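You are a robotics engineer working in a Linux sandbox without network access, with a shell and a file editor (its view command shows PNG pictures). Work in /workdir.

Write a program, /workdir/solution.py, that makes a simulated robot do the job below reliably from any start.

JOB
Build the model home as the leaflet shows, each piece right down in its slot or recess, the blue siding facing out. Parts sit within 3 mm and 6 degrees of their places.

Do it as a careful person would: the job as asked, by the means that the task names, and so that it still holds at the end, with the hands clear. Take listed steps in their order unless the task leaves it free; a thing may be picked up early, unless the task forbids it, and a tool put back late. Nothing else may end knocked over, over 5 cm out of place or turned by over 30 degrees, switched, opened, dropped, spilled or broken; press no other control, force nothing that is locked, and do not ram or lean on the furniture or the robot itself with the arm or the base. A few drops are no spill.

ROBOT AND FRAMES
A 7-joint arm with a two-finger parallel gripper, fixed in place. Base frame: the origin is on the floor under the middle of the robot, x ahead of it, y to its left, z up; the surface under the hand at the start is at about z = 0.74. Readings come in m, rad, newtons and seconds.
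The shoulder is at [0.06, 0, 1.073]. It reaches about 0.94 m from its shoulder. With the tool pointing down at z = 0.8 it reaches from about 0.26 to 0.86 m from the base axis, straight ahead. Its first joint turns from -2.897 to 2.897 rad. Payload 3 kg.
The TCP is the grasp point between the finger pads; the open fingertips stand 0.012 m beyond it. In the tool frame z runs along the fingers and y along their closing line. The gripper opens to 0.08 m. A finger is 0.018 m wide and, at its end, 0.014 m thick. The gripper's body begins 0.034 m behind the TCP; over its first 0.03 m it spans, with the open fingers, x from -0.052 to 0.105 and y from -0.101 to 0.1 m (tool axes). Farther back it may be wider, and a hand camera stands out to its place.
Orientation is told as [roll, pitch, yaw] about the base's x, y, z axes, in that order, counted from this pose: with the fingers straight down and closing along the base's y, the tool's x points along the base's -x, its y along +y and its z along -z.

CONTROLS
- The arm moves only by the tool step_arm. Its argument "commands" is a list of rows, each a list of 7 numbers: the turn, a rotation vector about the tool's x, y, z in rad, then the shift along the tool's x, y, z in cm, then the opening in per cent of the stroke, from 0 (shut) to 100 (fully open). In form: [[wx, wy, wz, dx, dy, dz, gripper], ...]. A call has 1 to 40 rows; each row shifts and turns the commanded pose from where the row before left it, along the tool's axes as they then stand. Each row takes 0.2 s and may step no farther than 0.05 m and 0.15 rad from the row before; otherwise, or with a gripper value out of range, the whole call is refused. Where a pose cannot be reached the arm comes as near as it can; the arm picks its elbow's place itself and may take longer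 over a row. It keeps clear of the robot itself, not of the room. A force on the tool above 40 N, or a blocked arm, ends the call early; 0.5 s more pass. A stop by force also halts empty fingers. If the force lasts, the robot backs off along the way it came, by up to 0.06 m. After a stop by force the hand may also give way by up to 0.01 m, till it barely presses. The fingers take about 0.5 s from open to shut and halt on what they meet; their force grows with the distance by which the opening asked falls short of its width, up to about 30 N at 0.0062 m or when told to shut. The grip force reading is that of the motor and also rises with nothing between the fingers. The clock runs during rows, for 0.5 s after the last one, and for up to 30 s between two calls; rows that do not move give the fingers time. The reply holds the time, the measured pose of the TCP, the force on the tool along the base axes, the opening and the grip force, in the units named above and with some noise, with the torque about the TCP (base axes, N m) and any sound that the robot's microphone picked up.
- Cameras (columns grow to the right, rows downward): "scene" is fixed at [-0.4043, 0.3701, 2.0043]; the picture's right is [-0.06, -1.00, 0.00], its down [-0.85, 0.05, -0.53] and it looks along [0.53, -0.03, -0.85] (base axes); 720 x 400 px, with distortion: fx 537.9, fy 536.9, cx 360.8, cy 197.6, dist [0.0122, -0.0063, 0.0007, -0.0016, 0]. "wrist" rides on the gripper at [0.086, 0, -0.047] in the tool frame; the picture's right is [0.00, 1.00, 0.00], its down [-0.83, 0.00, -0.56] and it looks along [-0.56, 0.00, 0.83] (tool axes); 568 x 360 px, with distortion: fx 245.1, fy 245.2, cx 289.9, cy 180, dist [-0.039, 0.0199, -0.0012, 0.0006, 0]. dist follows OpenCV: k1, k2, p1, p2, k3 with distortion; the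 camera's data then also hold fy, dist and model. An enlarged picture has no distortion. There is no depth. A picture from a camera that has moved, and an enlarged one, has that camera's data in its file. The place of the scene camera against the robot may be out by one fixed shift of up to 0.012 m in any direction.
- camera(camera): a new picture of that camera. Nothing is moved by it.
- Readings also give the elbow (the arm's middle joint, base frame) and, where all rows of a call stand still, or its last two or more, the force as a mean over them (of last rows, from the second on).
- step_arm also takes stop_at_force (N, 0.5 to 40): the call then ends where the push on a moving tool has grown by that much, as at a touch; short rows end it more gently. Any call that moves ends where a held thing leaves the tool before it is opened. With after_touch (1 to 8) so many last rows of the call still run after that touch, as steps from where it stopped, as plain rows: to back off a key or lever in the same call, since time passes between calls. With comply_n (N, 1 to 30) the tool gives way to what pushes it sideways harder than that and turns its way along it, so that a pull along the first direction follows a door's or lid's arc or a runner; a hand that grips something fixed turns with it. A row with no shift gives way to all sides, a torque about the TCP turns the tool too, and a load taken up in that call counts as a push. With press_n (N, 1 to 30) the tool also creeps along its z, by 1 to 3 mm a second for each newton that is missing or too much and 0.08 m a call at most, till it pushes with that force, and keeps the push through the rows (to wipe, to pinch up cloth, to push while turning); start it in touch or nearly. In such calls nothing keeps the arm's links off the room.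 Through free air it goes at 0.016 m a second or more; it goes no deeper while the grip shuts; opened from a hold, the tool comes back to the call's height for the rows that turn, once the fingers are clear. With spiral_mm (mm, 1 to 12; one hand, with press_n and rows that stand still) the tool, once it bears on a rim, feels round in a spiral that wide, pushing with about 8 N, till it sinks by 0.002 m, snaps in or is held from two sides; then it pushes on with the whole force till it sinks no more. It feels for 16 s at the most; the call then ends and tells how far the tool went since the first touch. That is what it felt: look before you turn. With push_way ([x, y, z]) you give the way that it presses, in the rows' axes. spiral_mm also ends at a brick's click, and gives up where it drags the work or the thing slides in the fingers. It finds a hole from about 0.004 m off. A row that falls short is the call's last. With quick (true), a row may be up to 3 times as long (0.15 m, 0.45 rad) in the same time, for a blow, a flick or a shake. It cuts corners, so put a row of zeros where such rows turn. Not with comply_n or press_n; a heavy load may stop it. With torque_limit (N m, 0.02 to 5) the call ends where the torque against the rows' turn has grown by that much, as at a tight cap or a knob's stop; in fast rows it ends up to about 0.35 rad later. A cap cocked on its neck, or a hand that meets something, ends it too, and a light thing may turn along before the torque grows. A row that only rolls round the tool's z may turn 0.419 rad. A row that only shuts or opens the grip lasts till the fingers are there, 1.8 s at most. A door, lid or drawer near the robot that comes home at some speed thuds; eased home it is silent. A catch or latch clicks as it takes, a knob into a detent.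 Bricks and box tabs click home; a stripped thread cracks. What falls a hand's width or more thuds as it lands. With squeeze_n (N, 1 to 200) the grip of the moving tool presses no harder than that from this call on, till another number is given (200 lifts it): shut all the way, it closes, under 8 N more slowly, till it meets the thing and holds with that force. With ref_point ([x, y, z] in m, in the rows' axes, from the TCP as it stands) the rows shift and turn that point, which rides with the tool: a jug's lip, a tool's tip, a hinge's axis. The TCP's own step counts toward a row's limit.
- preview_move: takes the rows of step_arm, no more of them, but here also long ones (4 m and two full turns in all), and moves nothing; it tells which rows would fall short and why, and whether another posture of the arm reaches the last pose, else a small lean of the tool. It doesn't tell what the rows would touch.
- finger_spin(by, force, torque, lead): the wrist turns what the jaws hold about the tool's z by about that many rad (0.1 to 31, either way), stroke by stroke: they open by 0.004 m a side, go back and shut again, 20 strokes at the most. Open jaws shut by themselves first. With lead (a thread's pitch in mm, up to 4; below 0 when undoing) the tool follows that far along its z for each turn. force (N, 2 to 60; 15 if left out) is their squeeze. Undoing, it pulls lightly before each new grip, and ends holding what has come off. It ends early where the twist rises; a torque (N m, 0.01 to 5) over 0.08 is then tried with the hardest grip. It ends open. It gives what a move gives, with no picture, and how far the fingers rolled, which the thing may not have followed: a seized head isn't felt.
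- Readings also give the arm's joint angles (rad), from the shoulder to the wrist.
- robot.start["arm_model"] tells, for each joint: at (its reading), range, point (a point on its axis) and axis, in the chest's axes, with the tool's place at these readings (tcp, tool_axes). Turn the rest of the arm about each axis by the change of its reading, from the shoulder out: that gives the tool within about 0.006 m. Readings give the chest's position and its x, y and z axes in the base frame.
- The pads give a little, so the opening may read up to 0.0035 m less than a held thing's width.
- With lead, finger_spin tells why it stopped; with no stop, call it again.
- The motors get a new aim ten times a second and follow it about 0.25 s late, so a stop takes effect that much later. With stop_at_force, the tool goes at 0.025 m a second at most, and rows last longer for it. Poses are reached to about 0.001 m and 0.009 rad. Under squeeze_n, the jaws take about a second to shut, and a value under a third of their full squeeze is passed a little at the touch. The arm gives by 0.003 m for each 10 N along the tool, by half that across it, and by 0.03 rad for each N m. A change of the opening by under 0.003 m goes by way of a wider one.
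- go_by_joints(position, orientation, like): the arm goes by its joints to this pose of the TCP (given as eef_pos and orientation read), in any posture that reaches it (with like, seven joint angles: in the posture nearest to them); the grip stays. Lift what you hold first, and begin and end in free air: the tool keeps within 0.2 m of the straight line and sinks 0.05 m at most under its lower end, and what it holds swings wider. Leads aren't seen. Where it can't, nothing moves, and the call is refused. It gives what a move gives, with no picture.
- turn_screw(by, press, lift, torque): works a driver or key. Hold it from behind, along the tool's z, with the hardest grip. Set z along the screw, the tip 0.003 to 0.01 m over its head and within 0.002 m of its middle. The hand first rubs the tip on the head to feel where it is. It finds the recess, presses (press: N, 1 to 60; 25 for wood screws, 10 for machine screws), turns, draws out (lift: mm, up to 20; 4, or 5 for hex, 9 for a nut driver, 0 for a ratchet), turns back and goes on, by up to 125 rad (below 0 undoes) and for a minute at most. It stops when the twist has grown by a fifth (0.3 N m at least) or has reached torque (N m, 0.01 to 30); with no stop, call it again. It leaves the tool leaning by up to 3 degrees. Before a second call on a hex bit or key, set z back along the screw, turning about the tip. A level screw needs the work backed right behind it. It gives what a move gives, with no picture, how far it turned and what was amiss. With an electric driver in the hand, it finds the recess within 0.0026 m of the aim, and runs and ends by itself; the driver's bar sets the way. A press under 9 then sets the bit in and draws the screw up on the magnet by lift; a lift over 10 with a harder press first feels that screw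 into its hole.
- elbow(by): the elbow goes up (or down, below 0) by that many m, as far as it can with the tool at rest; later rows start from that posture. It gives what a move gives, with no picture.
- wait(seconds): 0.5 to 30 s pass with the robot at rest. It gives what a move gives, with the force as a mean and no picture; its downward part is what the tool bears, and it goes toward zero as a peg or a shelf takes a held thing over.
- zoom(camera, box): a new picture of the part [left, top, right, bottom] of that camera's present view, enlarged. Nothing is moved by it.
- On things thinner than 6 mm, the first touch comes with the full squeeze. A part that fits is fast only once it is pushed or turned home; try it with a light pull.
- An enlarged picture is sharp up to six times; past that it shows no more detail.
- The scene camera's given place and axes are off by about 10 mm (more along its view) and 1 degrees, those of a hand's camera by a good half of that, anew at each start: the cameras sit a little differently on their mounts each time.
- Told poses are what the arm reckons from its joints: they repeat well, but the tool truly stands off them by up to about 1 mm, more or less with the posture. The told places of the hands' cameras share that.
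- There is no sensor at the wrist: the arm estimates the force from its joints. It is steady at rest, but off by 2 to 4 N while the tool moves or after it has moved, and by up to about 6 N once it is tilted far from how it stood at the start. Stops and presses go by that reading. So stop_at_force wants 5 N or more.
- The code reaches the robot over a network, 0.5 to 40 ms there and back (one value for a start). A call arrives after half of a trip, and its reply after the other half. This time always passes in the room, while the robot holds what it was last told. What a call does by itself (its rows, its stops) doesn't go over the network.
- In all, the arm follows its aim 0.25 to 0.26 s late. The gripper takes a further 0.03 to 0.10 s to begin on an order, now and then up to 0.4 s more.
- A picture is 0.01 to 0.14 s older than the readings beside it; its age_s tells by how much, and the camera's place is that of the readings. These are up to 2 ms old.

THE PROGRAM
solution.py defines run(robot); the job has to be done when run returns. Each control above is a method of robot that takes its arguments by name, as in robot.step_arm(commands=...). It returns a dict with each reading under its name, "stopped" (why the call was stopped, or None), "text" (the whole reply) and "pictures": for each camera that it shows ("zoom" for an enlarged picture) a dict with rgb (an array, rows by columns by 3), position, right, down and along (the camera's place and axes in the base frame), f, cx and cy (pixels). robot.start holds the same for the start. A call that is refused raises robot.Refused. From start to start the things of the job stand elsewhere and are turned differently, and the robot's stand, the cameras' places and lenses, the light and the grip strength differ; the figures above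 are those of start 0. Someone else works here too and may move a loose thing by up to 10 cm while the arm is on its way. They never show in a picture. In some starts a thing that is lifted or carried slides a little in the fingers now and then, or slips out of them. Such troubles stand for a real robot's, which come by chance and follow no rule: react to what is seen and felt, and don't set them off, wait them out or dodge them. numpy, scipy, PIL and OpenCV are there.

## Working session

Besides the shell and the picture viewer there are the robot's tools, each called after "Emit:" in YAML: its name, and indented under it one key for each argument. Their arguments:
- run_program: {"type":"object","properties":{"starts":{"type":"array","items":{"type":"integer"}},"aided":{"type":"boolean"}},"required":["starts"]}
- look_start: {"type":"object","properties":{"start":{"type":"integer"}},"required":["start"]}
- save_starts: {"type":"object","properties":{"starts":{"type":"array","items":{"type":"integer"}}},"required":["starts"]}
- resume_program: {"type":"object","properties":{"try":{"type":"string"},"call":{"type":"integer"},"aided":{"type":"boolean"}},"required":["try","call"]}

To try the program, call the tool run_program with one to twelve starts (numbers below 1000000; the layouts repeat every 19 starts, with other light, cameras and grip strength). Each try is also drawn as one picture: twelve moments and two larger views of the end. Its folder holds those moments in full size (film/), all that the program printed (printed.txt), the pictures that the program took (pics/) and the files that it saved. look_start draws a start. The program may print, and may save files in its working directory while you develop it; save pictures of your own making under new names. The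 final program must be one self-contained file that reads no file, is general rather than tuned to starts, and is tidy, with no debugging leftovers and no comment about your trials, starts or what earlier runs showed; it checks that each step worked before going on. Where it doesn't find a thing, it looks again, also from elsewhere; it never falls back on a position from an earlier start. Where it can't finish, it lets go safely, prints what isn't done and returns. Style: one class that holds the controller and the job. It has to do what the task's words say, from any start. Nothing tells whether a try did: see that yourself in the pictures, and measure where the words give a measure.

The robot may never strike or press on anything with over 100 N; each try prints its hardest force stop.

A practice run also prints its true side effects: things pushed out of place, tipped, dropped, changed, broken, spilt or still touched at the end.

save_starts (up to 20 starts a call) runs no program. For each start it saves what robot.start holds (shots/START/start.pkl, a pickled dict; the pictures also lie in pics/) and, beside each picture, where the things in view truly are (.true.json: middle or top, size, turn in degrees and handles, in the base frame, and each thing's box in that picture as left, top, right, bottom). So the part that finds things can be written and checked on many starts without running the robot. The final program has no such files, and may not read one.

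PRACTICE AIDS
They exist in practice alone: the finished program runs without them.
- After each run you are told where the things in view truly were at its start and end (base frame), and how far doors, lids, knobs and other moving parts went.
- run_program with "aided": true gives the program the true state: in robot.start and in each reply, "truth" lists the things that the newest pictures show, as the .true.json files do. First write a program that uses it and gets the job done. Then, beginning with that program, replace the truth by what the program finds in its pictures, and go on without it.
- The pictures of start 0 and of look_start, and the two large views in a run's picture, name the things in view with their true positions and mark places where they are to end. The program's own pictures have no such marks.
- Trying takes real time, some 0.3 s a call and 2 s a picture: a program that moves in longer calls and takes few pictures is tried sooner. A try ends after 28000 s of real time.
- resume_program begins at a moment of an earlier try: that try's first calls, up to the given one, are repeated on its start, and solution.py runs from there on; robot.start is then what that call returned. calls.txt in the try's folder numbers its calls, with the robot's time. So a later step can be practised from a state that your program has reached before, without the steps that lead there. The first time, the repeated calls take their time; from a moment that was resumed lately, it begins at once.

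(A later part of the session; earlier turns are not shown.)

```bash
cd /workdir; cat dev/src/10_geometry.py dev/src/20_kit.py
```

```text
"""Builds the model home with a seven-joint arm and its wrist camera.

Every piece is described as a few convex solids. The same solids are matched against the pictures,
hide what lies behind them and keep the hand clear. Lengths are in mm, angles in rad, and a pose
is a 4 x 4 matrix in the robot's base frame.
"""
import functools
import itertools
from types import SimpleNamespace as Record

import cv2
import numpy as np
from scipy.ndimage import gaussian_filter1d
from scipy.optimize import least_squares
from scipy.spatial import ConvexHull
from scipy.spatial.transform import Rotation

TABLE = 740.0
SHOULDER = np.array([60.0, 0.0, 1073.0])
UP = np.array([0.0, 0.0, 1.0])


def best_of(choices):
    """The choice whose first item, its merit, is the highest."""
    return max(choices, key=lambda choice: choice[0])


# ---------------------------------------------------------------- poses

def twist(shift=(0, 0, 0), turn=(0, 0, 0)):
    """The pose with this origin, turned by this rotation vector."""
    pose = np.eye(4)
    pose[:3, :3] = cv2.Rodrigues(np.array(turn, float))[0]
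    pose[:3, 3] = shift
    return pose


def at(x=0.0, y=0.0, z=0.0, yaw=0.0):
    return twist((x, y, z), (0, 0, yaw))


def inverse(pose):
    result = np.eye(4)
    result[:3, :3] = pose[:3, :3].T
    result[:3, 3] = -pose[:3, 3] @ pose[:3, :3]
    return result


def apply(pose, points):
    return np.asarray(points, float) @ pose[:3, :3].T + pose[:3, 3]


def turn_of(pose):
    return Rotation.from_matrix(pose[:3, :3]).as_rotvec()


def nudged(pose, frame, step):
    """The pose after a shift and a turn (six numbers) along and about the axes of a frame."""
    return frame @ twist(step[:3], step[3:]) @ inverse(frame) @ pose


def step_to(pose, goal, frame):
    """The shift and turn in a frame that nudge a pose to a goal."""
    change = inverse(frame) @ goal @ inverse(pose) @ frame
    return np.r_[change[:3, 3], turn_of(change)]


def yaw_of(pose):
    return np.arctan2(pose[1, 0], pose[0, 0])


def standing(pose, level=TABLE):
    """The pose set upright at a height."""
    return at(*pose[:2, 3], level, yaw_of(pose))


def swivelled(pose, point, turn):
    """The pose turned about a point by a rotation vector."""
    return nudged(pose, at(*point), (0, 0, 0, *turn))


def apart(points, first, second):
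    """How far the points move at most from one pose to another."""
    return np.linalg.norm(apply(first, points) - apply(second, points), axis=-1).max()


def unit(vectors):
    return vectors / (np.linalg.norm(vectors, axis=-1, keepdims=True) + 1e-12)


def wrap(angle):
    return (angle + np.pi) % (2 * np.pi) - np.pi


def heading(point):
    return np.arctan2(point[1] - SHOULDER[1], point[0] - SHOULDER[0])


def polar(radius, angle, z):
    return np.array([SHOULDER[0] + radius * np.cos(angle), radius * np.sin(angle), z])


def hand_pose(point, yaw, tilt=0.0):
    """Fingers down, the camera looking along the yaw; a positive tilt raises its view."""
    return at(*point, yaw) @ twist(turn=(0, np.pi - tilt, 0))


def yaw_of_hand(tool):
    return np.arctan2(-tool[0, 1], tool[1, 1])


def lattice(reach, step, axes=2):
    """Evenly spaced shifts around zero, within the reach along the first few axes."""
    ticks = step * np.arange(-round(reach / step), round(reach / step) + 1)
    return np.array(list(itertools.product(*[ticks] * axes, *[[0.0]] * (3 - axes))))


# ---------------------------------------------------------------- solids and shapes

def loft(first, second, colour):
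    """The convex solid between two rings of corners."""
    first, second = np.array(first, float), np.array(second, float)
    count = len(first)
    middle = (first.mean(0) + second.mean(0)) / 2
    faces, edges = [first, second], []
    for i in range(count):
        j = (i + 1) % count
        faces.append(np.array([first[i], first[j], second[j], second[i]]))
        edges += [(first[i], first[j], 0, 2 + i), (second[i], second[j], 1, 2 + i),
                  (first[j], second[j], 2 + i, 2 + j)]
    normals = unit(np.array([np.cross(f[1] - f[0], f[2] - f[0]) for f in faces]))
    normals *= np.sign([n @ (f[0] - middle) for n, f in zip(normals, faces)])[:, None]
    planes = np.array([[*n, -n @ f[0]] for n, f in zip(normals, faces)])
    return Record(faces=faces, edges=edges, planes=planes, colour=colour)


def oblong(x0, x1, y0, y1, z):
    return [(x0, y0, z), (x1, y0, z), (x1, y1, z), (x0, y1, z)]


def box(x0, x1, y0, y1, z0, z1, colour=None):
    return loft(oblong(x0, x1, y0, y1, z0), oblong(x0, x1, y0, y1, z1), colour)


def cone(r0, z0, r1, z1, colour=None):
    ring = [(np.cos(a), np.sin(a)) for a in np.arange(16) * np.pi / 8]
    return loft([(r0 * c, r0 * s, z0) for c, s in ring], [(r1 * c, r1 * s, z1) for c, s in ring], colour)


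def patch(x, y, length, width, z, colour):
    """A flat mark on a level face, such as the mouth of a slot."""
    return box(x - length / 2, x + length / 2, y - width / 2, y + width / 2, z, z + 0.02, colour)


def gaps(planes, points):
    """For each point and solid, how far the point lies outside it (below zero: inside)."""
    return (planes[..., :3] @ points.T + planes[..., 3:]).max(1).T


def spread(count):
    return ((np.arange(count) + 0.5) / count)[:, None]


def face_points(face, step):
    if len(face) != 4:
        return (face + face.mean(0)) / 2
    a, b, c, d = face
    u, v = (spread(max(1, round(np.linalg.norm(corner - a) / step))) for corner in (b, d))
    return ((a + (b - a) * u)[None] * (1 - v[:, None]) + (d + (c - d) * u)[None] * v[:, None]).reshape(-1, 3)


def shape(solids, step):
    """Joins solids and samples what can be seen of them: points on edges and on faces."""
    most = max(len(s.planes) for s in solids)
    planes = np.array([np.resize(s.planes, (most, 4)) for s in solids])
    colours = np.array([list(COLOURS).index(s.colour) if s.colour else -1 for s in solids])

    def inside(points):
        gap = gaps(planes, points)
        return np.where(gap.min(1) < 0, gap.argmin(1), -1)

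    edges, skin = [], []
    for solid, colour in zip(solids, colours):
        for start, end, i, j in solid.edges:
            points = start + (end - start) * spread(max(1, round(np.linalg.norm(end - start) / step)))
            way, a, b = unit(end - start), solid.planes[i, :3], solid.planes[j, :3]
            keep, kind = np.zeros(len(points), bool), np.zeros(len(points))
            for one, other in ((a, b), (b, a)):
                inward = unit((one @ other) * one - other)
                bare = inside(points + 0.3 * inward + 0.1 * one) < 0
                level, above = (inside(points - 0.3 * inward + lift * one) for lift in (-0.1, 0.1))
                beside = np.where(above >= 0, above, level)
                differs = (beside >= 0) & (colours[beside] != colour)
                keep |= bare & (differs | (above >= 0) | (level < 0))
                kind = np.maximum(kind, bare * np.where(differs, 2, beside >= 0))
            edges += [[*p, *way, *a, *b, k, colour] for p, k in zip(points[keep], kind[keep])]
        for face, plane in zip(solid.faces, solid.planes):
            points = face_points(face, 1.6 * step)
            skin += [[*p, *plane[:3], colour] for p in points[inside(points + 0.01 * plane[:3]) < 0]]
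    edges, skin = np.array(edges), np.array(skin)
    edges = edges[np.sort(np.unique(np.round(edges[:, :3] + 0.07), axis=0, return_index=True)[1])]
    corners = np.concatenate([face for s in solids for face in s.faces[:2]])
    low, high = corners.min(0), corners.max(0)
    return Record(
        solids=solids, planes=planes, corners=corners, low=low, high=high, middle=(low + high) / 2,
        radius=np.linalg.norm(high - low) / 2, hull=np.concatenate([corners, edges[:, :3], skin[:, :3]]),
        edge=edges[:, :3], way=edges[:, 3:6], sides=edges[:, 6:12].reshape(-1, 2, 3),
        joint=edges[:, 12] == 1, border=edges[:, 12] == 2, edge_colour=edges[:, 13].astype(int),
        skin=skin[:, :3], normal=skin[:, 3:6], skin_colour=skin[:, 6].astype(int))


def thinned(body, most):
    """The same shape with fewer points on it."""
    result = Record(**vars(body))
    for names in (('edge', 'way', 'sides', 'joint', 'border', 'edge_colour'), ('skin', 'normal', 'skin_colour')):
        stride = len(getattr(body, names[0])) // most + 1
        for name in names:
            setattr(result, name, getattr(body, name)[::stride])
    return result


def foot(body):
    """The corners that a body stands on."""
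    return body.corners[body.corners[:, 2] < 0.1]


def lowered(body, pose):
    """The pose raised or lowered till the body's lowest corner is at the height of zero."""
    return at(z=-apply(pose, body.corners)[:, 2].min()) @ pose


def moved(solids, pose):
    return [loft(apply(pose, s.faces[0]), apply(pose, s.faces[1]), s.colour) for s in solids]


def hidden(body, pose, eye, points):
    """Which points the body hides from the eye."""
    back = inverse(pose)
    origin = apply(back, eye)
    rays = apply(back, points) - origin
    length = np.linalg.norm(rays, axis=1)
    toward = body.middle - origin
    along = np.clip(rays @ toward / length ** 2, 0, 1)
    result = np.linalg.norm(rays * along[:, None] - toward, axis=1) < body.radius
    if result.any():
        slope = body.planes[..., :3] @ rays[result].T + 1e-9
        crossing = -(body.planes[..., :3] @ origin + body.planes[..., 3])[..., None] / slope
        enter = np.where(slope < 0, crossing, 0).max(1)
        leave = np.where(slope > 0, crossing, np.inf).min(1)
        result[result] = ((enter < leave) & (enter < 1 - 0.25 / length[result])).any(0)
    return result


def clearance(points, obstacles, limit=60.0):
    """How near the points come to any of the (shape, pose) pairs, up to a limit."""
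    least = limit
    for body, pose in obstacles:
        local = apply(inverse(pose), points)
        local = local[((local > body.low - least) & (local < body.high + least)).all(1)]
        if len(local):
            least = min(least, gaps(body.planes, local).min())
    return least


# ---------------------------------------------------------------- the kit and the hand

# Log red / green, log blue / green and log brightness, all against the table, then their spreads.
COLOURS = dict(
    white=(0.055, -0.05, 0.22, 0.045, 0.045, 0.17), grey=(0.01, 0.01, -0.06, 0.05, 0.05, 0.3),
    cream=(0.1, -0.13, 0.0, 0.06, 0.08, 0.5), water=(-0.21, 0.1, -0.05, 0.08, 0.07, 0.35),
    slate=(-0.04, 0.08, -0.35, 0.035, 0.035, 0.22), blue=(-0.18, 0.13, -0.3, 0.09, 0.07, 0.45),
    teal=(-0.72, 0.05, -0.4, 0.16, 0.07, 0.45), green=(-0.38, -0.53, -0.6, 0.13, 0.11, 0.45),
    orange=(0.57, -0.49, -0.45, 0.11, 0.1, 0.45), wood=(0.3, -0.31, -0.4, 0.065, 0.075, 0.45),
    floor=(0.17, -0.23, -0.05, 0.045, 0.055, 0.25), beech=(0.2, -0.2, -0.47, 0.07, 0.08, 0.3),
    brown=(0.17, -0.15, -0.8, 0.08, 0.11, 0.45), clay=(0.46, -0.16, -0.9, 0.13, 0.08, 0.35),
    worktop=(0.13, -0.12, -0.55, 0.08, 0.1, 0.45), dark=(0.14, -0.13, -1.3, 0.12, 0.13, 0.55))

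FLOOR, LAWN, RACK_TOP, RACK_FLOOR = 28.0, 16.0, 17.0, 7.0
TAB, WALL_HEIGHT = 10.0, 66.0
QUARTER = np.pi / 2


def wall(length, tab, outside):
    """A wall on its tab; the face toward -y has the given colour."""
    halves = ((-3, 0, outside), (0, 3, 'cream')) if outside != 'cream' else ((-3, 3, 'cream'),)
    return shape([box(-length / 2, length / 2, y0, y1, TAB, WALL_HEIGHT, colour) for y0, y1, colour in halves]
                 + [box(-tab / 2, tab / 2, -3, 3, 0, TAB)], 5 if length > 200 else 4)


SHAPES = {
    'sofa': shape([box(-23, 23, -10, 10, 0, 13.6, 'orange'), box(-23, 23, 4.1, 10, 13.6, 23.7, 'orange'),
                   box(-23, -18.3, -10, 4.1, 13.6, 18.8, 'orange'), box(18.3, 23, -10, 4.1, 13.6, 18.8, 'orange')], 2.5),
    'kitchen counter': shape([box(-33, 33, -8.2, 8.2, 0, 21.2, 'white'), box(-33, 33, -8.2, 8.2, 21.2, 24.1, 'worktop'),
                              box(-33, 33, 5.7, 8.2, 24.1, 32, 'worktop'), box(-9.2, 9.2, -8.2, 3.6, 24.1, 24.3, 'white')], 3),
    'bed': shape([box(-16, 16, -23, 23, 0, 16.3, 'teal'), box(-16, 16, 20, 23, 16.3, 26.3, 'brown'),
                  box(2.5, 13.5, 11.2, 18.8, 16.3, 19.2, 'white'), box(-13.5, -2.5, 11.2, 18.8, 16.3, 19.2, 'white')], 2.5),
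    'bathtub': shape([box(-10, -6.9, -19, 19, 0, 19.4, 'white'), box(6.9, 10, -19, 19, 0, 19.4, 'white'),
                      box(-6.9, 6.9, -19, -15.9, 0, 19.4, 'white'), box(-6.9, 6.9, 15.9, 19, 0, 19.4, 'white'),
                      box(-6.9, 6.9, -15.9, 15.9, 0, 11, 'water')], 2.2),
    'porch': shape([box(-32, 32, -14, 14, 0, 18.3, 'wood'), box(29, 32, -14, 14, 18.3, 36.1, 'white'),
                    box(-32, -29, -14, 14, 18.3, 36.1, 'white')], 3),
    'steps': shape([box(-14, 14, -8, 8, 0, 10.8, 'wood'), box(-14, 14, 0, 8, 10.8, 15.9, 'wood')], 2),
    'tree': shape([cone(10, 0, 10, 20, 'clay'), cone(3.5, 20, 10.7, 29.7, 'green'),
                   cone(10.7, 29.7, 8.1, 43.6, 'green'), cone(8.1, 43.6, 2, 58.2, 'green')], 2.5),
    'roof': shape([loft(*[[(x, -68, 6), (x, 68, 6), (x, 68, 9), (x, 0, 34), (x, -68, 9)] for x in (-69, 69)], 'slate'),
                   box(-50, 50, -6, 6, 31, 45, 'slate'), box(-58, 58, -53, 53, 0, 6)], 5),
    'partition': wall(107, 60, 'cream'),
    'end wall': wall(107, 80, 'blue'),
    'window wall': wall(280, 220, 'blue'),
    'door wall': wall(280, 240, 'blue'),
}

PLOT = shape(
    [box(-158.2, 158.2, -95.4, 95.4, 0, LAWN, 'green'), box(-145, 145, -40, 90, LAWN, FLOOR, 'floor')]
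    + [patch(*mouth, FLOOR, 'dark') for mouth in (
        (0, 82, 220.4, 6.3), (0, -32, 240.4, 6.3), (-137, 25, 6.3, 80.4), (137, 25, 6.3, 80.4),
        (13, 25, 6.3, 60.4), (75, 25, 6.3, 60.4))]
    + [patch(*mouth, FLOOR, 'grey') for mouth in (
        (-90, 66, 67, 17), (-22, 61, 47, 21), (44, 53, 21, 39), (106, 51, 33, 47))]
    + [patch(*mouth, LAWN, 'brown') for mouth in (
        (-45, -56.5, 65, 29), (-45, -82, 29, 17), (-125, -72, 21, 21), (75, -72, 21, 21))], 5)

RACK = shape([box(-145, 145, -85, 85, 0, RACK_TOP, 'beech')], 8)
IN_RACK = [(name, at(x, y, RACK_FLOOR)) for name, x, y in (
    ('door wall', 0, -63), ('window wall', 0, -21), ('partition', -75.3, 21), ('partition', 75.3, 21),
    ('end wall', -75.3, 63), ('end wall', 75.3, 63))]

# The leaflet's order: each piece with its place on the plot, and where a wall comes down clear of its neighbours.
BUILD = [
    ('sofa', at(-22, 61, FLOOR - 4), (0, 0)), ('kitchen counter', at(-90, 66, FLOOR - 4), (0, 0)),
    ('bed', at(106, 51, FLOOR - 4), (0, 0)), ('bathtub', at(44, 53, FLOOR - 4), (0, 0)),
    ('partition', at(13, 25, FLOOR - 10, QUARTER), (6, 0)), ('partition', at(75, 25, FLOOR - 10, QUARTER), (-6, 0)),
    ('window wall', at(0, 82, FLOOR - 10, np.pi), (0, 6)),
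    ('end wall', at(-137, 25, FLOOR - 10, -QUARTER), (-6, -4)), ('end wall', at(137, 25, FLOOR - 10, QUARTER), (6, -4)),
    ('door wall', at(0, -32, FLOOR - 10), (0, -6)),
    ('roof', at(75, 25, FLOOR + 50), (0, 0)),
    ('porch', at(-45, -56.5, LAWN - 6), (0, 0)), ('steps', at(-45, -82, LAWN - 6), (0, 0)),
    ('tree', at(-125, -72, LAWN - 6), (0, 0)), ('tree', at(75, -72, LAWN - 6), (0, 0))]

# How many like turns about the vertical a piece has, and how deep it goes into its place.
LIKE_TURNS = {'bathtub': 2, 'porch': 2, 'roof': 2, 'partition': 2, 'tree': 12}
DEPTHS = {'sofa': 4, 'kitchen counter': 4, 'bed': 4, 'bathtub': 4, 'partition': 10, 'window wall': 10,
          'end wall': 10, 'door wall': 10, 'roof': 6, 'porch': 6, 'steps': 6, 'tree': 6}

# Ways to hold a piece: the hand's yaw on it, the width there, the fingertips' height, shifts along the pads.
WALL_HOLDS = [(0, 6, 46, (0, -12, 12, -16, 16))]
HOLDS = {
    'sofa': [(0, 20, 7, (0,)), (QUARTER, 46, 7, (0,))], 'kitchen counter': [(0, 16.4, 10, (0,)), (QUARTER, 66, 10, (0,))],
    'bed': [(QUARTER, 32, 7, (0,)), (0, 46, 7, (0,))], 'bathtub': [(QUARTER, 20, 7, (0,)), (0, 38, 7, (0,))],
    'partition': WALL_HOLDS, 'window wall': WALL_HOLDS, 'end wall': WALL_HOLDS, 'door wall': WALL_HOLDS,
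    'roof': [(0, 12, 35, (0, -15, 15, -30, 30, -42, 42))], 'porch': [(QUARTER, 64, tip, (0, -4)) for tip in (12, 20)] + [(0, 28, 6, (0,))],
    'steps': [(QUARTER, 28, 7.5, (0, -2, -4)), (0, 16, 3.5, (0,))],
    'tree': [(QUARTER + turn, 21.4, tip, (0,)) for turn in (0, -0.4, 0.4) for tip in (16, 23)]}

WALLS = {name for name, _ in IN_RACK}
SMALL = set(SHAPES) - WALLS - {'roof'}

TABLE_TOP = (shape([box(-2000, 2000, -2000, 2000, -200, 0)], 2000), at(z=TABLE))
LEAFLET_WIDTH, LEAFLET_HEIGHT, LEAFLET_LEAN = 420, 265, 0.57

# In the tool frame: the palm, the motor box, the camera and the stalk that carries it.
PALM = shape([loft(oblong(-19, 19, -101, 101, -34), oblong(-32, 32, -101, 101, -100), None),
              box(-53, -19, -17, 17, -85, -37), box(68, 106, -17, 17, -75, -34), box(19, 68, -17, 17, -85, -50),
              cone(46, -100, 46, -150)], 5)
PALM_ALONE = shape(PALM.solids[:2], 50)


def is_fixture(thing):
    return thing[0] is PLOT or thing[0] is RACK


def assembled(base, parts, step):
    """One shape of a base and the (shape, pose) pairs that stand on it."""
    return shape(base.solids + [solid for body, pose in parts for solid in moved(body.solids, pose)], step)


@functools.lru_cache(maxsize=None)
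def fingers(opening, margin=0):
    """Both fingers at an opening in whole mm, grown by a margin on all sides but the inner one."""
    solids = []
    for side in (-1, 1):
        tip, root = (oblong(-half - margin, half + margin, side * opening / 2, side * (opening / 2 + thick + margin), z)
                     for half, thick, z in ((9, 14, 12 + margin), (11, 27, -34)))
        solids.append(loft(tip, root, None))
    return shape(solids, 3)


def hold_at(pose, width, spare, cost, give=0.0):
    """A tool pose on a piece, with the piece's width there, which may give by so much, and how much it is shunned."""
    return Record(pose=pose, width=width, opening=min(width + spare, 80), cost=cost, give=give)


@functools.lru_cache(maxsize=None)
def holds(name):
    """The holds by which a piece can be put in its place."""
    result = []
    tilts = (0, 0.17, -0.17, 0.35, -0.35, 0.5, -0.5, 0.65, -0.65, 0.78, -0.78)
    for (yaw, width, tip, shifts), side, tilt in itertools.product(HOLDS[name], (0, np.pi), tilts):
        for shift in shifts:
            height = tip + 5 * np.cos(tilt) + 9 * abs(np.sin(tilt))
            pose = at(yaw=yaw) @ hand_pose((shift, 0, height), side, tilt) @ at(z=-7)
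            if clearance(apply(pose, PALM.hull), [(SHAPES[name], np.eye(4))], 4) >= 4:
                result.append(hold_at(pose, width, 10, 9 * abs(tilt) + 0.08 * abs(shift) + 0.03 * width))
    return result


def lying_holds(body, pose, tilts=(0, 0.25, -0.25, 0.5, -0.5)):
    """Holds on a small piece that has fallen over, across each of its level axes."""
    result, middle, ground = [], apply(pose, body.middle), apply(pose, body.corners)[:, 2].min()
    for axis, side, tilt, back in itertools.product(range(3), (QUARTER, -QUARTER), tilts, (6, 10, 14, 18)):
        tool = hand_pose(middle, np.arctan2(pose[1, axis], pose[0, axis]) + side, tilt) @ at(z=-back)
        width, tips = (body.high - body.low)[axis], apply(tool, fingers(0).corners)[:, 2].min()
        if abs(pose[2, axis]) < 0.5 and tips > ground + 1.5 and clearance(apply(tool, PALM.hull), [(body, pose)], 4) >= 4:
            cost = 9 * abs(tilt) + 0.4 * back + 5 * (axis == 2) + 15 * abs(pose[2, axis])
            result.append(hold_at(inverse(pose) @ tool, width, 22, cost))
    return result


def edge_holds(name):
    """Holds on a wall that lies flat: by its top edge and its tab, with the fingertips nearly down to its underside."""
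    result = []
    for flat, side, tilt, shift in itertools.product(resting_poses(name)[1:], (0, np.pi), (-0.2, -0.35, -0.5, 0.2, 0.35, 0.5), (-22, 0, 22)):
        tool = hand_pose((0, 0, 0), side, tilt)
        tips = apply(tool, fingers(0).corners)
        lowest = tips[tips[:, 2].argmin()]
        result.append(hold_at(inverse(flat) @ at(shift - lowest[0], 0, 1.2 - lowest[2]) @ tool, WALL_HEIGHT, 14, 6 * abs(tilt)))
    return result


def askew(hold, body, turn):
    """A hold turned about the piece's middle. It takes the piece by two edges, or turns it as the fingers shut."""
    pose = swivelled(hold.pose, body.middle, turn)
    x, y, z = apply(inverse(pose), body.hull).T
    width = np.ptp(y[(abs(x) < 11) & (z < 13)])
    return hold_at(pose, width, np.ptp(y) + 10 - width, hold.cost + 20 * np.linalg.norm(turn), width - hold.width)


@functools.lru_cache(maxsize=None)
def resting_poses(name):
    """How a piece can rest about the origin: upright first, then on each side that it may fall on."""
    body, result = SHAPES[name], [np.eye(4)]
    facets = ConvexHull(body.corners).equations
    for way in ((0, 1, 0), (0, -1, 0), (1, 0, 0), (-1, 0, 0), (0, 0, 1))[:5 * (name in SMALL) + 2 * (name in WALLS)]:
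        normal = facets[np.argmax(facets[:, :3] @ way / -(facets @ (*body.middle, 1))), :3]
        turn = unit(np.cross(UP, normal) + (1e-6, 0, 0)) * np.arccos(np.clip(-normal[2], -1, 1))
        result.append(lowered(body, twist(turn=turn) @ at(*-body.middle)))
    return result


def on_end(name, length):
    """The ways to stand a wall on one of its ends in a slot of some length."""
    ends = [lowered(SHAPES[name], twist(turn=(0, way * QUARTER, 0)) @ at(z=-(TAB + WALL_HEIGHT) / 2)) for way in (-1, 1)]
    return [at(x, yaw=yaw) @ end for x in ((-70, 0, 70) if length > 200 else (0,)) for yaw in (0, np.pi) for end in ends]


@functools.lru_cache(maxsize=None)
def tipping(name, side):
    """How to tip a lying piece toward upright: a hold from a low slant, and the leaning pose to let it go in."""
    body, lying, ways = SHAPES[name], resting_poses(name)[side], []
    for hold, dip in itertools.product(lying_holds(body, lying, (-0.7, -0.76, -0.82)), (0.4, 0.46, 0.52, 0.58)):
        tool = lying @ hold.pose
        leaning = lowered(body, hand_pose(tool[:3, 3], yaw_of_hand(tool), dip) @ inverse(hold.pose))
        palm, tips = (min(apply(pose @ hold.pose, part.corners)[:, 2].min() for pose in (lying, leaning))
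                      for part in (PALM, fingers(0)))
        if leaning[2, 2] > lying[2, 2] + 0.6 and palm > 4.5 and tips > 1.5:
            turned = np.linalg.norm(turn_of(leaning @ inverse(lying)))
            ways.append((30 * turned + 0.1 * hold.width - hold.cost, hold, leaning))
    return best_of(ways)[1:]
```

```bash
cd /workdir; cat dev/src/30_vision.py dev/src/40_arm.py
```

```text
# ---------------------------------------------------------------- matching shapes to pictures

BINS = 8
CHART_REACH, CHART_CELL = 1100, 5
STILL = np.zeros((1, 3))


def log_colours(rgb):
    """Log red / green, log blue / green and log brightness of each pixel."""
    r, g, b = np.moveaxis(np.log(np.float32(rgb) + 10), -1, 0)
    return np.stack([r - g, b - g, (r + g + b) / 3], -1)


def table_tones(views):
    """The log colours of the pale, nearly grey pixels, which are mostly table."""
    tones = np.concatenate([log_colours(view.rgb[::6, ::6]).reshape(-1, 3) for view in views])
    return tones[(tones[:, 2] > 4.7) & (abs(tones[:, 0] + 0.08) < 0.17) & (abs(tones[:, 1] - 0.06) < 0.14)]


def exposure(view):
    """The table's log colour in this view; its brightness is held below where white burns out."""
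    tones = table_tones([view])
    brightness = np.median(tones[:, 2]) if len(tones) > 1000 else view.white[2]
    return np.float32([*view.white[:2], min(brightness, 5.36)])


def project(view, points):
    local = apply(inverse(view.camera), points)
    return view.centre + view.focal * local[..., :2] / np.maximum(local[..., 2:], 1)


def in_frame(view, pixels, margin=4):
    return ((pixels > margin) & (pixels < np.array(view.rgb.shape[1::-1]) - 1 - margin)).all(-1)


def scale(view, point):
    """Pixels to the mm at a point."""
    return view.focal / max(apply(inverse(view.camera), point)[2], 20)


def evidence(view, level):
    """Maps of edges in each direction and of each colour, halved in size with each level."""
    if level not in view.maps:
        if level:
            finer = evidence(view, level - 1)
            maps = [cv2.pyrDown(cv2.dilate(m, np.ones((3, 3))) if i < BINS else m) for i, m in enumerate(finer)]
        else:
            smooth = cv2.GaussianBlur(view.image, (0, 0), 1.0)
            dx, dy = (cv2.Sobel(smooth, cv2.CV_32F, *order, scale=1 / 8) for order in ((1, 0), (0, 1)))
            across = [np.linalg.norm(dx * float(np.cos(a)) + dy * float(np.sin(a)), axis=2)
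                      for a in np.arange(BINS) * np.pi / BINS]
            edges = [np.maximum(across[i] - across[i - BINS // 2] - 0.008, 0) for i in range(BINS)]
            tone = log_colours(cv2.GaussianBlur(view.rgb, (0, 0), 0.8)) - exposure(view)
            colours = [1 / (1 + (((tone - np.float32(c[:3])) / np.float32(c[3:])) ** 2).sum(2) / 4) ** 2
                       for c in COLOURS.values()]
            maps = [255 * m for m in [e / (e + 0.03) for e in edges] + colours]
        view.maps[level] = np.array(maps).astype(np.uint8)
    return view.maps[level]


def edge_bins(normals):
    return np.round(np.arctan2(normals[:, 1], normals[:, 0]) * BINS / np.pi).astype(int) % BINS


def in_sight(view, points, screens):
    seen = in_frame(view, project(view, points))
    for body, pose in view.screens + screens:
        seen[seen] = ~hidden(body, pose, view.camera[:3, 3], points[seen])
    return seen


def visible_edges(body, pose, view, screens):
    """The edge points that the view shows, with their pixels, outward normals and weights."""
    facing = np.einsum('nsk,nk->ns', body.sides, apply(inverse(pose), view.camera[:3, 3]) - body.edge) > 0
    outline = (facing.sum(1) == 1) & ~body.joint & ~body.border
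    sharp = (body.sides[:, 0] * body.sides[:, 1]).sum(1) < 0.8
    index = np.flatnonzero(facing.any(1) & (outline | body.border | (sharp & (body.edge_colour >= 0))))
    index = index[in_sight(view, apply(pose, body.edge[index]), [(body, pose)] + screens)]
    points = apply(pose, body.edge[index])
    pixels = project(view, points)
    tangent = unit(project(view, points + 0.1 * body.way[index] @ pose[:3, :3].T) - pixels)
    normals = tangent[:, ::-1] * (-1, 1)
    outward = project(view, points + 0.1 * body.sides[index].sum(1) @ pose[:3, :3].T) - pixels
    normals *= np.where((normals * outward).sum(1) < 0, -1, 1)[:, None]
    return Record(points=points, pixels=pixels, normals=normals, outline=outline[index], colour=body.edge_colour[index],
                  weights=np.where(outline[index] | body.border[index], 1.0, 0.4))


def probes(body, pose, view, screens, margin):
    """Where the view should show what: rows of a point, a map of evidence and a weight."""
    eye = view.camera[:3, 3]
    edges = visible_edges(body, pose, view, screens)
    skin, normals = apply(pose, body.skin), body.normal @ pose[:3, :3].T
    weights = (unit(eye - skin) * normals).sum(1) * (0.6 + 0.4 * normals[:, 2])
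    shown = (weights > 0.05) & (body.skin_colour >= 0)
    shown[shown] = in_sight(view, skin[shown], [(body, pose)] + screens)
    rim = edges.outline & (edges.colour >= 0)
    around = edges.points[rim] + margin * edges.normals[rim] @ view.camera[:3, :2].T
    free = ~hidden(body, pose, eye, eye + 2 * (around - eye))
    return [np.c_[edges.points, edge_bins(edges.normals), edges.weights],
            np.c_[skin[shown], BINS + body.skin_colour[shown], weights[shown]],
            np.c_[around[free], BINS + edges.colour[rim][free], np.ones(free.sum())]]


def rate(body, pose, views, screens, shifts, blur):
    """How well the body matches the views at each shift of the pose, about 0 to 1.

    Edges and colours should be where the body has them, and its colours should end at its outline.
    """
    sums, weights = np.zeros((3, len(shifts))), np.zeros(3)
    for view in views:
        level = int(np.clip(np.round(np.log2(blur * scale(view, apply(pose, body.middle)))), 0, 4))
        maps = evidence(view, level)
        back = inverse(view.camera)
        offsets = np.float32(shifts @ back[:3, :3].T)[:, None]
        for kind, rows in enumerate(probes(body, pose, view, screens, 1.5 + blur)):
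            x, y, z = (np.float32(apply(back, rows[:, :3]))[:, k] + offsets[..., k] for k in range(3))
            zoom = float(view.focal / 2 ** level) / z
            u, v = (np.clip(c * zoom + float(mid / 2 ** level + 0.5), 0, size - 1).astype(np.int32)
                    for c, mid, size in zip((x, y), view.centre, maps.shape[:0:-1]))
            found = maps.ravel()[(rows[:, 3].astype(np.int32) * maps.shape[1] + v) * maps.shape[2] + u]
            sums[kind] += found @ np.float32(rows[:, 4] / 255)
            weights[kind] += rows[:, 4].sum()
    enough = 0.12 * np.array([len(body.edge), 0.5 * len(body.skin), 0.4 * len(body.edge)])
    return np.array([0.8, 0.4, -0.3]) @ (sums / np.maximum(weights, enough)[:, None])


def climb(body, pose, views, screens, blur, finest, axes=2, pivots=(UP,)):
    """Improves a pose by ever finer shifts along the first few axes and turns about the pivots."""
    body = thinned(body, 600)
    while True:
        shifts = lattice(2 * blur, blur / 1.5, axes)
        for pivot in pivots:
            trials = [swivelled(pose, apply(pose, body.middle), pivot * k * blur / body.radius) for k in (0, -1, 1, -2, 2)]
            scores = np.array([rate(body, trial, views, screens, shifts, blur) for trial in trials])
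            best, shift = np.unravel_index(scores.argmax(), scores.shape)
            pose = at(*shifts[shift]) @ trials[best]
        if blur <= finest:
            return pose
        blur = max(blur / 2, finest)


def clearest(body, pose, views, count):
    """The few views that show the body nearest to their middle; those that show it whole if there are any."""
    middle, corners = apply(pose, body.middle), apply(pose, body.corners)
    seeing = [view for view in views if in_sight(view, middle[None], [])[0]]
    whole = [view for view in seeing if in_frame(view, project(view, corners), 0).all()]
    return sorted(whole or seeing, key=lambda view: abs(project(view, middle) / view.rgb.shape[1::-1] - 0.5).max())[:count]


def promise(body, spots, views):
    """For each spot, how much the edges and colours around it suggest the body, however it is turned."""
    colours, counts = np.unique(body.skin_colour[(body.normal[:, 2] > 0.5) & (body.skin_colour >= 0)], return_counts=True)
    result = np.zeros(len(spots))
    for view in views:
        pixels = project(view, spots + body.middle[2] * UP)
        seen = in_frame(view, pixels)
        if seen.any():
            maps = np.float32(evidence(view, 2)) / 255
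            blur = 0.1 * body.radius * scale(view, spots[seen].mean(0))
            u, v = (pixels[seen] / 4).astype(int).T
            edges, *tints = (cv2.GaussianBlur(m, (0, 0), blur)[v, u] for m in [maps[:BINS].mean(0), *maps[BINS + colours]])
            tint = np.exp(np.average(np.log(np.array(tints) + 0.1), axis=0, weights=np.sqrt(counts)))
            pale = np.uint8(log_colours(view.rgb[::4, ::4])[..., 2] > view.white[2] - 0.6)
            table = cv2.morphologyEx(pale, cv2.MORPH_CLOSE, np.ones((int(7 * blur) | 1,) * 2))[v, u]
            result[seen] = np.maximum(result[seen], np.minimum(edges, 0.45) * tint * (0.2 + table))
    return result


def chart_table(views):
    """Two charts on a grid: where the table top is, and how far each cell is from anything not bare table."""
    grid = lattice(CHART_REACH, CHART_CELL) + TABLE * UP
    bare, nearest = np.zeros(len(grid), np.uint8), np.ones(len(grid))
    for view in views:
        pixels = project(view, grid)
        off_middle = abs(pixels / view.rgb.shape[1::-1] - 0.5).max(1)
        better = in_sight(view, grid, []) & (off_middle < nearest)
        u, v = pixels[better].astype(int).T
        tone = log_colours(cv2.blur(view.rgb, (3, 3))[v, u]) - exposure(view)
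        bare[better], nearest[better] = (abs(tone[:, :2]).max(1) < 0.1) & (tone[:, 2] > -0.6), off_middle[better]
    bare = cv2.morphologyEx(bare.reshape(round(len(grid) ** 0.5), -1), cv2.MORPH_OPEN, np.ones((3, 3)))
    outline = max(cv2.findContours(bare, cv2.RETR_EXTERNAL, cv2.CHAIN_APPROX_SIMPLE)[0], key=cv2.contourArea)
    top = cv2.fillConvexPoly(np.zeros_like(bare), cv2.convexHull(outline), 1)
    return top > 0, CHART_CELL * cv2.distanceTransform(bare * top, cv2.DIST_L2, 5)


def charted(chart, points):
    cells = np.round((points[:, :2] + CHART_REACH) / CHART_CELL).astype(int)
    return chart[tuple(np.clip(cells, 0, len(chart) - 1).T)]


def search(body, poses, views, screens, spots):
    """Tries the poses (given about the origin) at the most promising spots; the best matches first."""
    blur = grain(body)
    spots = spots[np.argsort(-promise(body, spots, views))[:int(50000 / blur ** 2)]]
    blocks = np.round(spots / 100) @ (1, 1000, 0)
    sketch, hits = thinned(body, 250), []
    for block in np.unique(blocks):
        group = spots[blocks == block]
        centre = group.mean(0)
        near = clearest(body, at(*centre), views, 2 if body.radius > 120 else 1)
        for pose in poses if near else ():
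            scores = rate(sketch, at(*centre) @ pose, near, screens, group - centre, blur)
            hits.append((scores.max(), at(*group[scores.argmax()]) @ pose))
    found = []
    for _, pose in sorted(hits, key=lambda hit: -hit[0]):
        if len(found) < 16 and all(apart(body.corners, pose, other) > 5 * blur for other in found):
            found.append(pose)
    matches = []
    for pose in found:
        near = clearest(body, pose, views, 2)
        climbed = [climb(body, pose, [view], screens, blur, 1.0) for view in near]
        tries = [(rate(body, pose, [view], screens, STILL, 1.0)[0], pose) for pose, view in zip(climbed, near)]
        if tries:
            shown = max(in_frame(view, project(view, apply(pose, body.corners)), 0).mean() for view in near)
            score, pose = best_of(tries)
            matches.append((score * (0.6 + 0.4 * shown), pose))
    return sorted(matches, key=lambda match: -match[0])


def grain(body):
    """The coarsest detail at which the body can still be told."""
    return float(np.clip(body.radius / 10, 2.5, 9))


def turns(body, like=1):
    """Turns about the vertical, closely enough spaced for a search of a body with so many like turns."""
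    span = 2 * np.pi / like
    count = max(1, round(span * max(3.5, body.radius / 15)))
    return [at(yaw=span * k / count) for k in range(count)]


def attitudes(name, fallen):
    """The turns to try in a search for a piece: upright, and if it may have fallen also lying or leaning."""
    body, lying = SHAPES[name], resting_poses(name)[1:]
    if name in WALLS:
        lying += [lowered(body, twist(turn=(lean, 0, 0)) @ at(*-body.middle)) for lean in (-1.15, -0.7, -0.3, 0.3, 0.7, 1.15)]
    return turns(body, LIKE_TURNS.get(name, 1)) + [turn @ pose for pose in lying if fallen for turn in turns(body)]


def edge_offsets(view, pixels, normals, reach):
    """The way along each normal to the likeliest edge in the picture, and how far that edge rises above the grain."""
    ticks = np.arange(-reach - 3, reach + 3.01, 0.5)
    profile = 0
    for side in (-2, -1, 0, 1, 2):
        spots = np.float32((pixels + side * normals[:, ::-1] * (1, -1))[:, None] + ticks[:, None] * normals[:, None])
        profile += cv2.remap(view.image, spots[..., 0], spots[..., 1], cv2.INTER_LINEAR,
                             borderMode=cv2.BORDER_REPLICATE) / 5
    slope = 2 * np.linalg.norm(gaussian_filter1d(profile, 1.6, axis=1, order=1), axis=2)
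    peaks = (slope >= np.roll(slope, 1, 1)) & (slope > np.roll(slope, -1, 1)) & (abs(ticks) <= reach)
    merit = peaks * np.sqrt(slope) * np.exp(-0.5 * (ticks / (0.6 * reach)) ** 2)
    best, rows = np.clip(merit.argmax(1), 1, len(ticks) - 2), np.arange(len(slope))
    before, top, after = (slope[rows, best + k] for k in (-1, 0, 1))
    between = np.clip(0.5 * (before - after) / np.minimum(before - 2 * top + after, -1e-9), -1, 1)
    return ticks[best] + 0.5 * between, np.maximum(top - 2 * np.percentile(slope, 25), 0) * (merit.max(1) > 0)


def edge_terms(body, pose, view, screens, reach):
    """Measures the body's edges: for each, the direction in space that it pins down and its miss in mm."""
    edges = visible_edges(body, pose, view, screens)
    if not len(edges.points):
        return np.zeros((0, 3)), np.zeros((0, 3)), np.zeros(0), np.zeros(0)
    depth = apply(inverse(view.camera), edges.points)[:, 2]
    offsets, strength = edge_offsets(view, edges.pixels, edges.normals, max(2.5, reach * view.focal / np.median(depth)))
    slant = -((edges.pixels - view.centre) * edges.normals).sum(1) / view.focal
    pins = np.c_[edges.normals, slant] @ view.camera[:3, :3].T
    return edges.points, pins, offsets * depth / view.focal, edges.weights * strength ** 2 / (strength ** 2 + 0.02 ** 2)


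def levers(frame, points, pins):
    """How far each edge moves along its pin for a shift and a turn in the frame."""
    return np.c_[pins @ frame[:3, :3], np.cross(points - frame[:3, 3], pins) @ frame[:3, :3]]


def robust_step(slopes, misses, weights, reach, play, done):
    """One least-squares step that discounts stray edges and stays near the starting guess."""
    prior = 1 / np.square(play)
    step = np.zeros(len(play))
    for _ in range(4):
        trust = weights / (1 + ((misses - slopes @ step) / (0.3 * reach)) ** 2) ** 2
        trust *= min(1, 60 / (weights.sum() + 1e-9)) / 0.3 ** 2
        step = np.linalg.solve(slopes.T * trust @ slopes + np.diag(prior), slopes.T * trust @ misses - prior * done)
    return step


def fit(body, pose, views, screens, play, axes=None, reaches=(2.5, 1.8, 1.2, 0.9, 0.9)):
    """Lays the body's edges on those of the pictures; play is the doubt in each shift and turn."""
    frame = at(*apply(pose, body.middle))
    if axes is not None:
        frame[:3, :3] = axes[:3, :3]
    done = np.zeros(6)
    for reach in reaches:
        now = nudged(pose, frame, done)
        points, pins, misses, weights = map(np.concatenate, zip(*(edge_terms(body, now, v, screens, reach) for v in views)))
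        done += robust_step(levers(frame, points, pins), misses, weights, reach, play, done)
    return nudged(pose, frame, done)


def support(body, pose, views, screens, within=0.7, least=None):
    """The share of the body's visible edges that the pictures show within so many mm.

    Where fewer edge points than the least are in sight, the share is counted against that number.
    """
    met = count = 0
    for view in views:
        misses, weights = edge_terms(body, pose, view, screens, 2 * within)[2:]
        met += weights[abs(misses) < within].sum()
        count += visible_edges(body, pose, view, screens).weights.sum()
    return met / max(count, least or 0.05 * len(body.edge))


def likeness(body, pose, views, screens):
    """How surely all the views show the body in a pose: about 0.5 by chance, and up to 2."""
    return rate(body, pose, views, screens, STILL, 0.7)[0] + min(support(body, pose, [v], screens, 0.9) for v in views)


def exposed(body, pose, views, screens):
    """The least share of a body's edges that the other things leave to be seen in any of the views."""
    return min(len(visible_edges(body, pose, view, screens).points) / (len(visible_edges(body, pose, view, []).points) + 1)
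               for view in views)


def trace(body, pose, view, screens):
    """The edges of a held body that would show a slide, just where the view has them, in the tool's frame."""
    edges = visible_edges(body, pose, view, screens)
    if not len(edges.points):
        return np.zeros((0, 3)), np.zeros((0, 2))
    size = apply(inverse(view.camera), edges.points)[:, 2] / view.focal
    offsets, strength = edge_offsets(view, edges.pixels, edges.normals, 1.2 / np.median(size))
    points = edges.points + (offsets * size)[:, None] * (edges.normals @ view.camera[:3, :2].T)
    telling = (strength > 0.02) & (abs(edges.normals[:, 1]) > 0.35)
    return apply(inverse(view.tool), points[telling]), edges.normals[telling]


def slide_since(traced, view, screens):
    """How far the traced edges have clearly sunk in a later view."""
    seen = in_sight(view, apply(view.tool, traced[0]), screens)
    points, normals = apply(view.tool, traced[0][seen]), traced[1][seen]
    weights, drops = abs(normals[:, 1]), np.arange(-0.5, 14, 0.1)
    if weights.sum() < 12:
        return 0.0
    pixels = project(view, points - drops[:, None, None] * UP)
    u, v = np.moveaxis(np.clip(pixels + 0.5, 0, np.array(view.rgb.shape[1::-1]) - 1).astype(int), -1, 0)
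    scores = evidence(view, 0)[edge_bins(normals), v, u] @ weights / weights.sum() / 255
    return drops[scores.argmax()] if scores.max() > max(0.45, scores[drops < 0.55].max() + 0.28) else 0.0


def calibrate(views, plot):
    """The wrist camera's offset from its told place, and the plot's pose, that explain all the views."""
    marks = []
    for view in views:
        pose = climb(PLOT, plot, [view], [], 10, 1, axes=3)
        pose = fit(PLOT, pose, [view], [], (5, 5, 5, 0.02, 0.02, 0.02), reaches=(1.8, 1.5, 1.2, 0.9, 0.9))
        if support(PLOT, pose, [view], []) > 0.67:
            points = visible_edges(PLOT, pose, view, []).points[::8]
            marks.append((view, apply(inverse(pose), points), project(view, points)))
    play = np.array([10, 10, 20, 0.015, 0.015, 0.015, 30, 30, 0.01, 0.001, 0.001, 0.1])

    def unpack(x):
        step = x * play
        return twist(step[:3], step[3:6]), nudged(plot, at(*plot[:3, 3]), step[6:])

    def misses(x):
        mount, pose = unpack(x)
        result = [x]
        for view, points, pixels in marks:
            view.camera = view.told @ mount
            result.append((project(view, apply(pose, points)) - pixels).ravel() * 8 / np.sqrt(len(points)))
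        return np.concatenate(result)

    return (*unpack(least_squares(misses, np.zeros(12), loss='soft_l1').x), len(marks))


def triangulate(first, second):
    """Points in space for the features that two views share."""
    sift = cv2.SIFT_create(contrastThreshold=0.02)
    rays, marks = [], []
    for view in (first, second):
        keys, descriptors = sift.detectAndCompute(cv2.cvtColor(view.rgb, cv2.COLOR_RGB2GRAY), None)
        if len(keys) < 10:
            return np.zeros((0, 3))
        pixels = (np.array([key.pt for key in keys]) - view.centre) / view.focal
        rays.append(unit(np.c_[pixels, np.ones(len(keys))] @ view.camera[:3, :3].T))
        marks.append(descriptors)
    pairs = np.array([(best.queryIdx, best.trainIdx) for best, other in cv2.BFMatcher().knnMatch(*marks, k=2)
                      if best.distance < 0.8 * other.distance], int).reshape(-1, 2)
    a, b = rays[0][pairs[:, 0]], rays[1][pairs[:, 1]]
    base, across = second.camera[:3, 3] - first.camera[:3, 3], np.cross(a, b)
    distance = (np.cross(base, b) * across).sum(1) / ((across ** 2).sum(1) + 1e-12)
    meet = (abs(unit(across) @ base) < 3) & (distance > 150)
    return first.camera[:3, 3] + a[meet] * distance[meet, None]


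def leaning_board(points, facing):
    """The leaflet's stand as an obstacle, from points on its sheet; None if there are too few."""
    points = points[(points[:, 2] > TABLE + 20) & (points[:, 2] < TABLE + LEAFLET_HEIGHT)]
    best = None
    for yaw in facing - QUARTER + np.arange(-0.9, 0.9, 0.01):
        x, y, z = apply(inverse(at(z=TABLE, yaw=yaw)), points).T
        base = y - LEAFLET_LEAN * z
        near = abs(base[:, None] - base) < 4
        if len(near) and (best is None or near.sum(1).max() > len(best[1])):
            on_sheet = near[near.sum(1).argmax()]
            best = yaw, x[on_sheet], base[on_sheet].mean()
    if best is None or len(best[1]) < 25:
        return None
    yaw, across, base = best
    left, right = np.percentile(across, (2, 98))
    spare = max(LEAFLET_WIDTH - (right - left), 15)
    back = LEAFLET_LEAN * LEAFLET_HEIGHT
    outline = ((0, 0), (back, LEAFLET_HEIGHT), (back + 30, LEAFLET_HEIGHT), (back + 60, 0))
    ends = [[(x, y, z) for y, z in outline] for x in (left - spare, right + spare)]
    return shape([loft(*ends, None)], 100), at(z=TABLE, yaw=yaw) @ at(0, base)


# ---------------------------------------------------------------- the arm's kinematics

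def arm_from(start):
    """The arm as its joints' axes, points and ranges at one set of readings."""
    model = start['arm_model']
    chest = twist(1000 * np.array(start['chest position']))
    tool = twist(1000 * np.array(model['tcp']))
    tool[:3, :3] = Rotation.from_matrix(np.array(model['tool_axes']).T).as_matrix()
    return Record(at=np.array(model['at']), range=np.array(model['range']), axes=unit(np.array(model['axis'])),
                  points=apply(chest, 1000 * np.array(model['point'])), tool=chest @ tool)


def forward(arm, joints):
    """The tool's pose, and a point on each joint's axis with that axis."""
    pose, points, axes = np.eye(4), [], []
    for point, axis, angle in zip(arm.points, arm.axes, joints - arm.at):
        points.append(apply(pose, point))
        axes.append(pose[:3, :3] @ axis)
        turn = twist(turn=axis * angle)
        turn[:3, 3] = point - turn[:3, :3] @ point
        pose = pose @ turn
    return pose @ arm.tool, np.array(points), np.array(axes)


def settle(arm, tool, joints):
    """Joint angles for a tool pose, found from given ones with the third joint kept; None if there are none."""
    joints = np.array(joints, float)
    for _ in range(20):
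        pose, points, axes = forward(arm, joints)
        miss = np.r_[(tool - pose)[:3, 3] / 400, turn_of(tool @ inverse(pose))]
        if abs(miss).max() < 2e-4:
            low = arm.range[6].mean() - np.pi
            joints[6] = (joints[6] - low) % (2 * np.pi) + low
            margin = np.minimum(joints - arm.range[:, 0], arm.range[:, 1] - joints)
            return joints if margin.min() > 0.08 and joints[3] > 0.62 and abs(joints[4]) < 2 else None
        slopes = np.c_[np.cross(axes, pose[:3, 3] - points) / 400, axes]
        slopes[2] = 0
        step = slopes @ np.linalg.solve(slopes.T @ slopes + 1e-4 * np.eye(6), miss)
        joints += step / max(1, 2 * abs(step).max())
    return None


def follow(arm, tool, joints):
    """The posture at a tool pose that follows on from another; None if the wrist would have to swing round."""
    result = None if joints is None else settle(arm, tool, joints)
    return result if result is not None and abs(result - joints)[4::2].max() < 0.9 else None


def posture(arm, tool):
    """A posture for a tool pose with the elbow up, or swung aside as little as will do; None if there is none."""
    if np.linalg.norm(apply(tool, (0, 0, -207)) - SHOULDER) > 810:
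        return None
    angle = heading(tool[:3, 3])
    roll = angle - yaw_of_hand(tool)
    for swing in (0, 0.4, -0.4, 0.8, -0.8, 1.1, -1.1):
        joints = settle(arm, tool, [angle - 0.7 * swing, 0.3, swing, 1.9, 0, 1.0, roll])
        if joints is not None:
            return joints
    return None


def strain(postures):
    """How awkward the worst of some postures is: the arm stretched, the wrist straight or the elbow aside."""
    worst = abs(postures).min(0)
    return max(0, 0.9 - worst[3]) + max(0, 0.25 - worst[5]) + 0.4 * abs(postures[:, 2]).max()


def stepping(stops, most):
    """Postures that pass through the stops, with steps of at most so much in each joint."""
    result = stops[:1]
    for first, last in zip(stops, stops[1:]):
        result += list(np.linspace(first, last, int((abs(last - first) / most).max()) + 2)[1:])
    return result


def link_points(arm, joints):
    """Points along the middle of the forearm and wrist."""
    tool, points, _ = forward(arm, joints)
    ends = [points[3], points[4], apply(tool, (0, 0, -210)), apply(tool, (0, 0, -170))]
    return np.concatenate([a + (b - a) * np.linspace(0, 1, 6)[:, None] for a, b in zip(ends, ends[1:])])
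```

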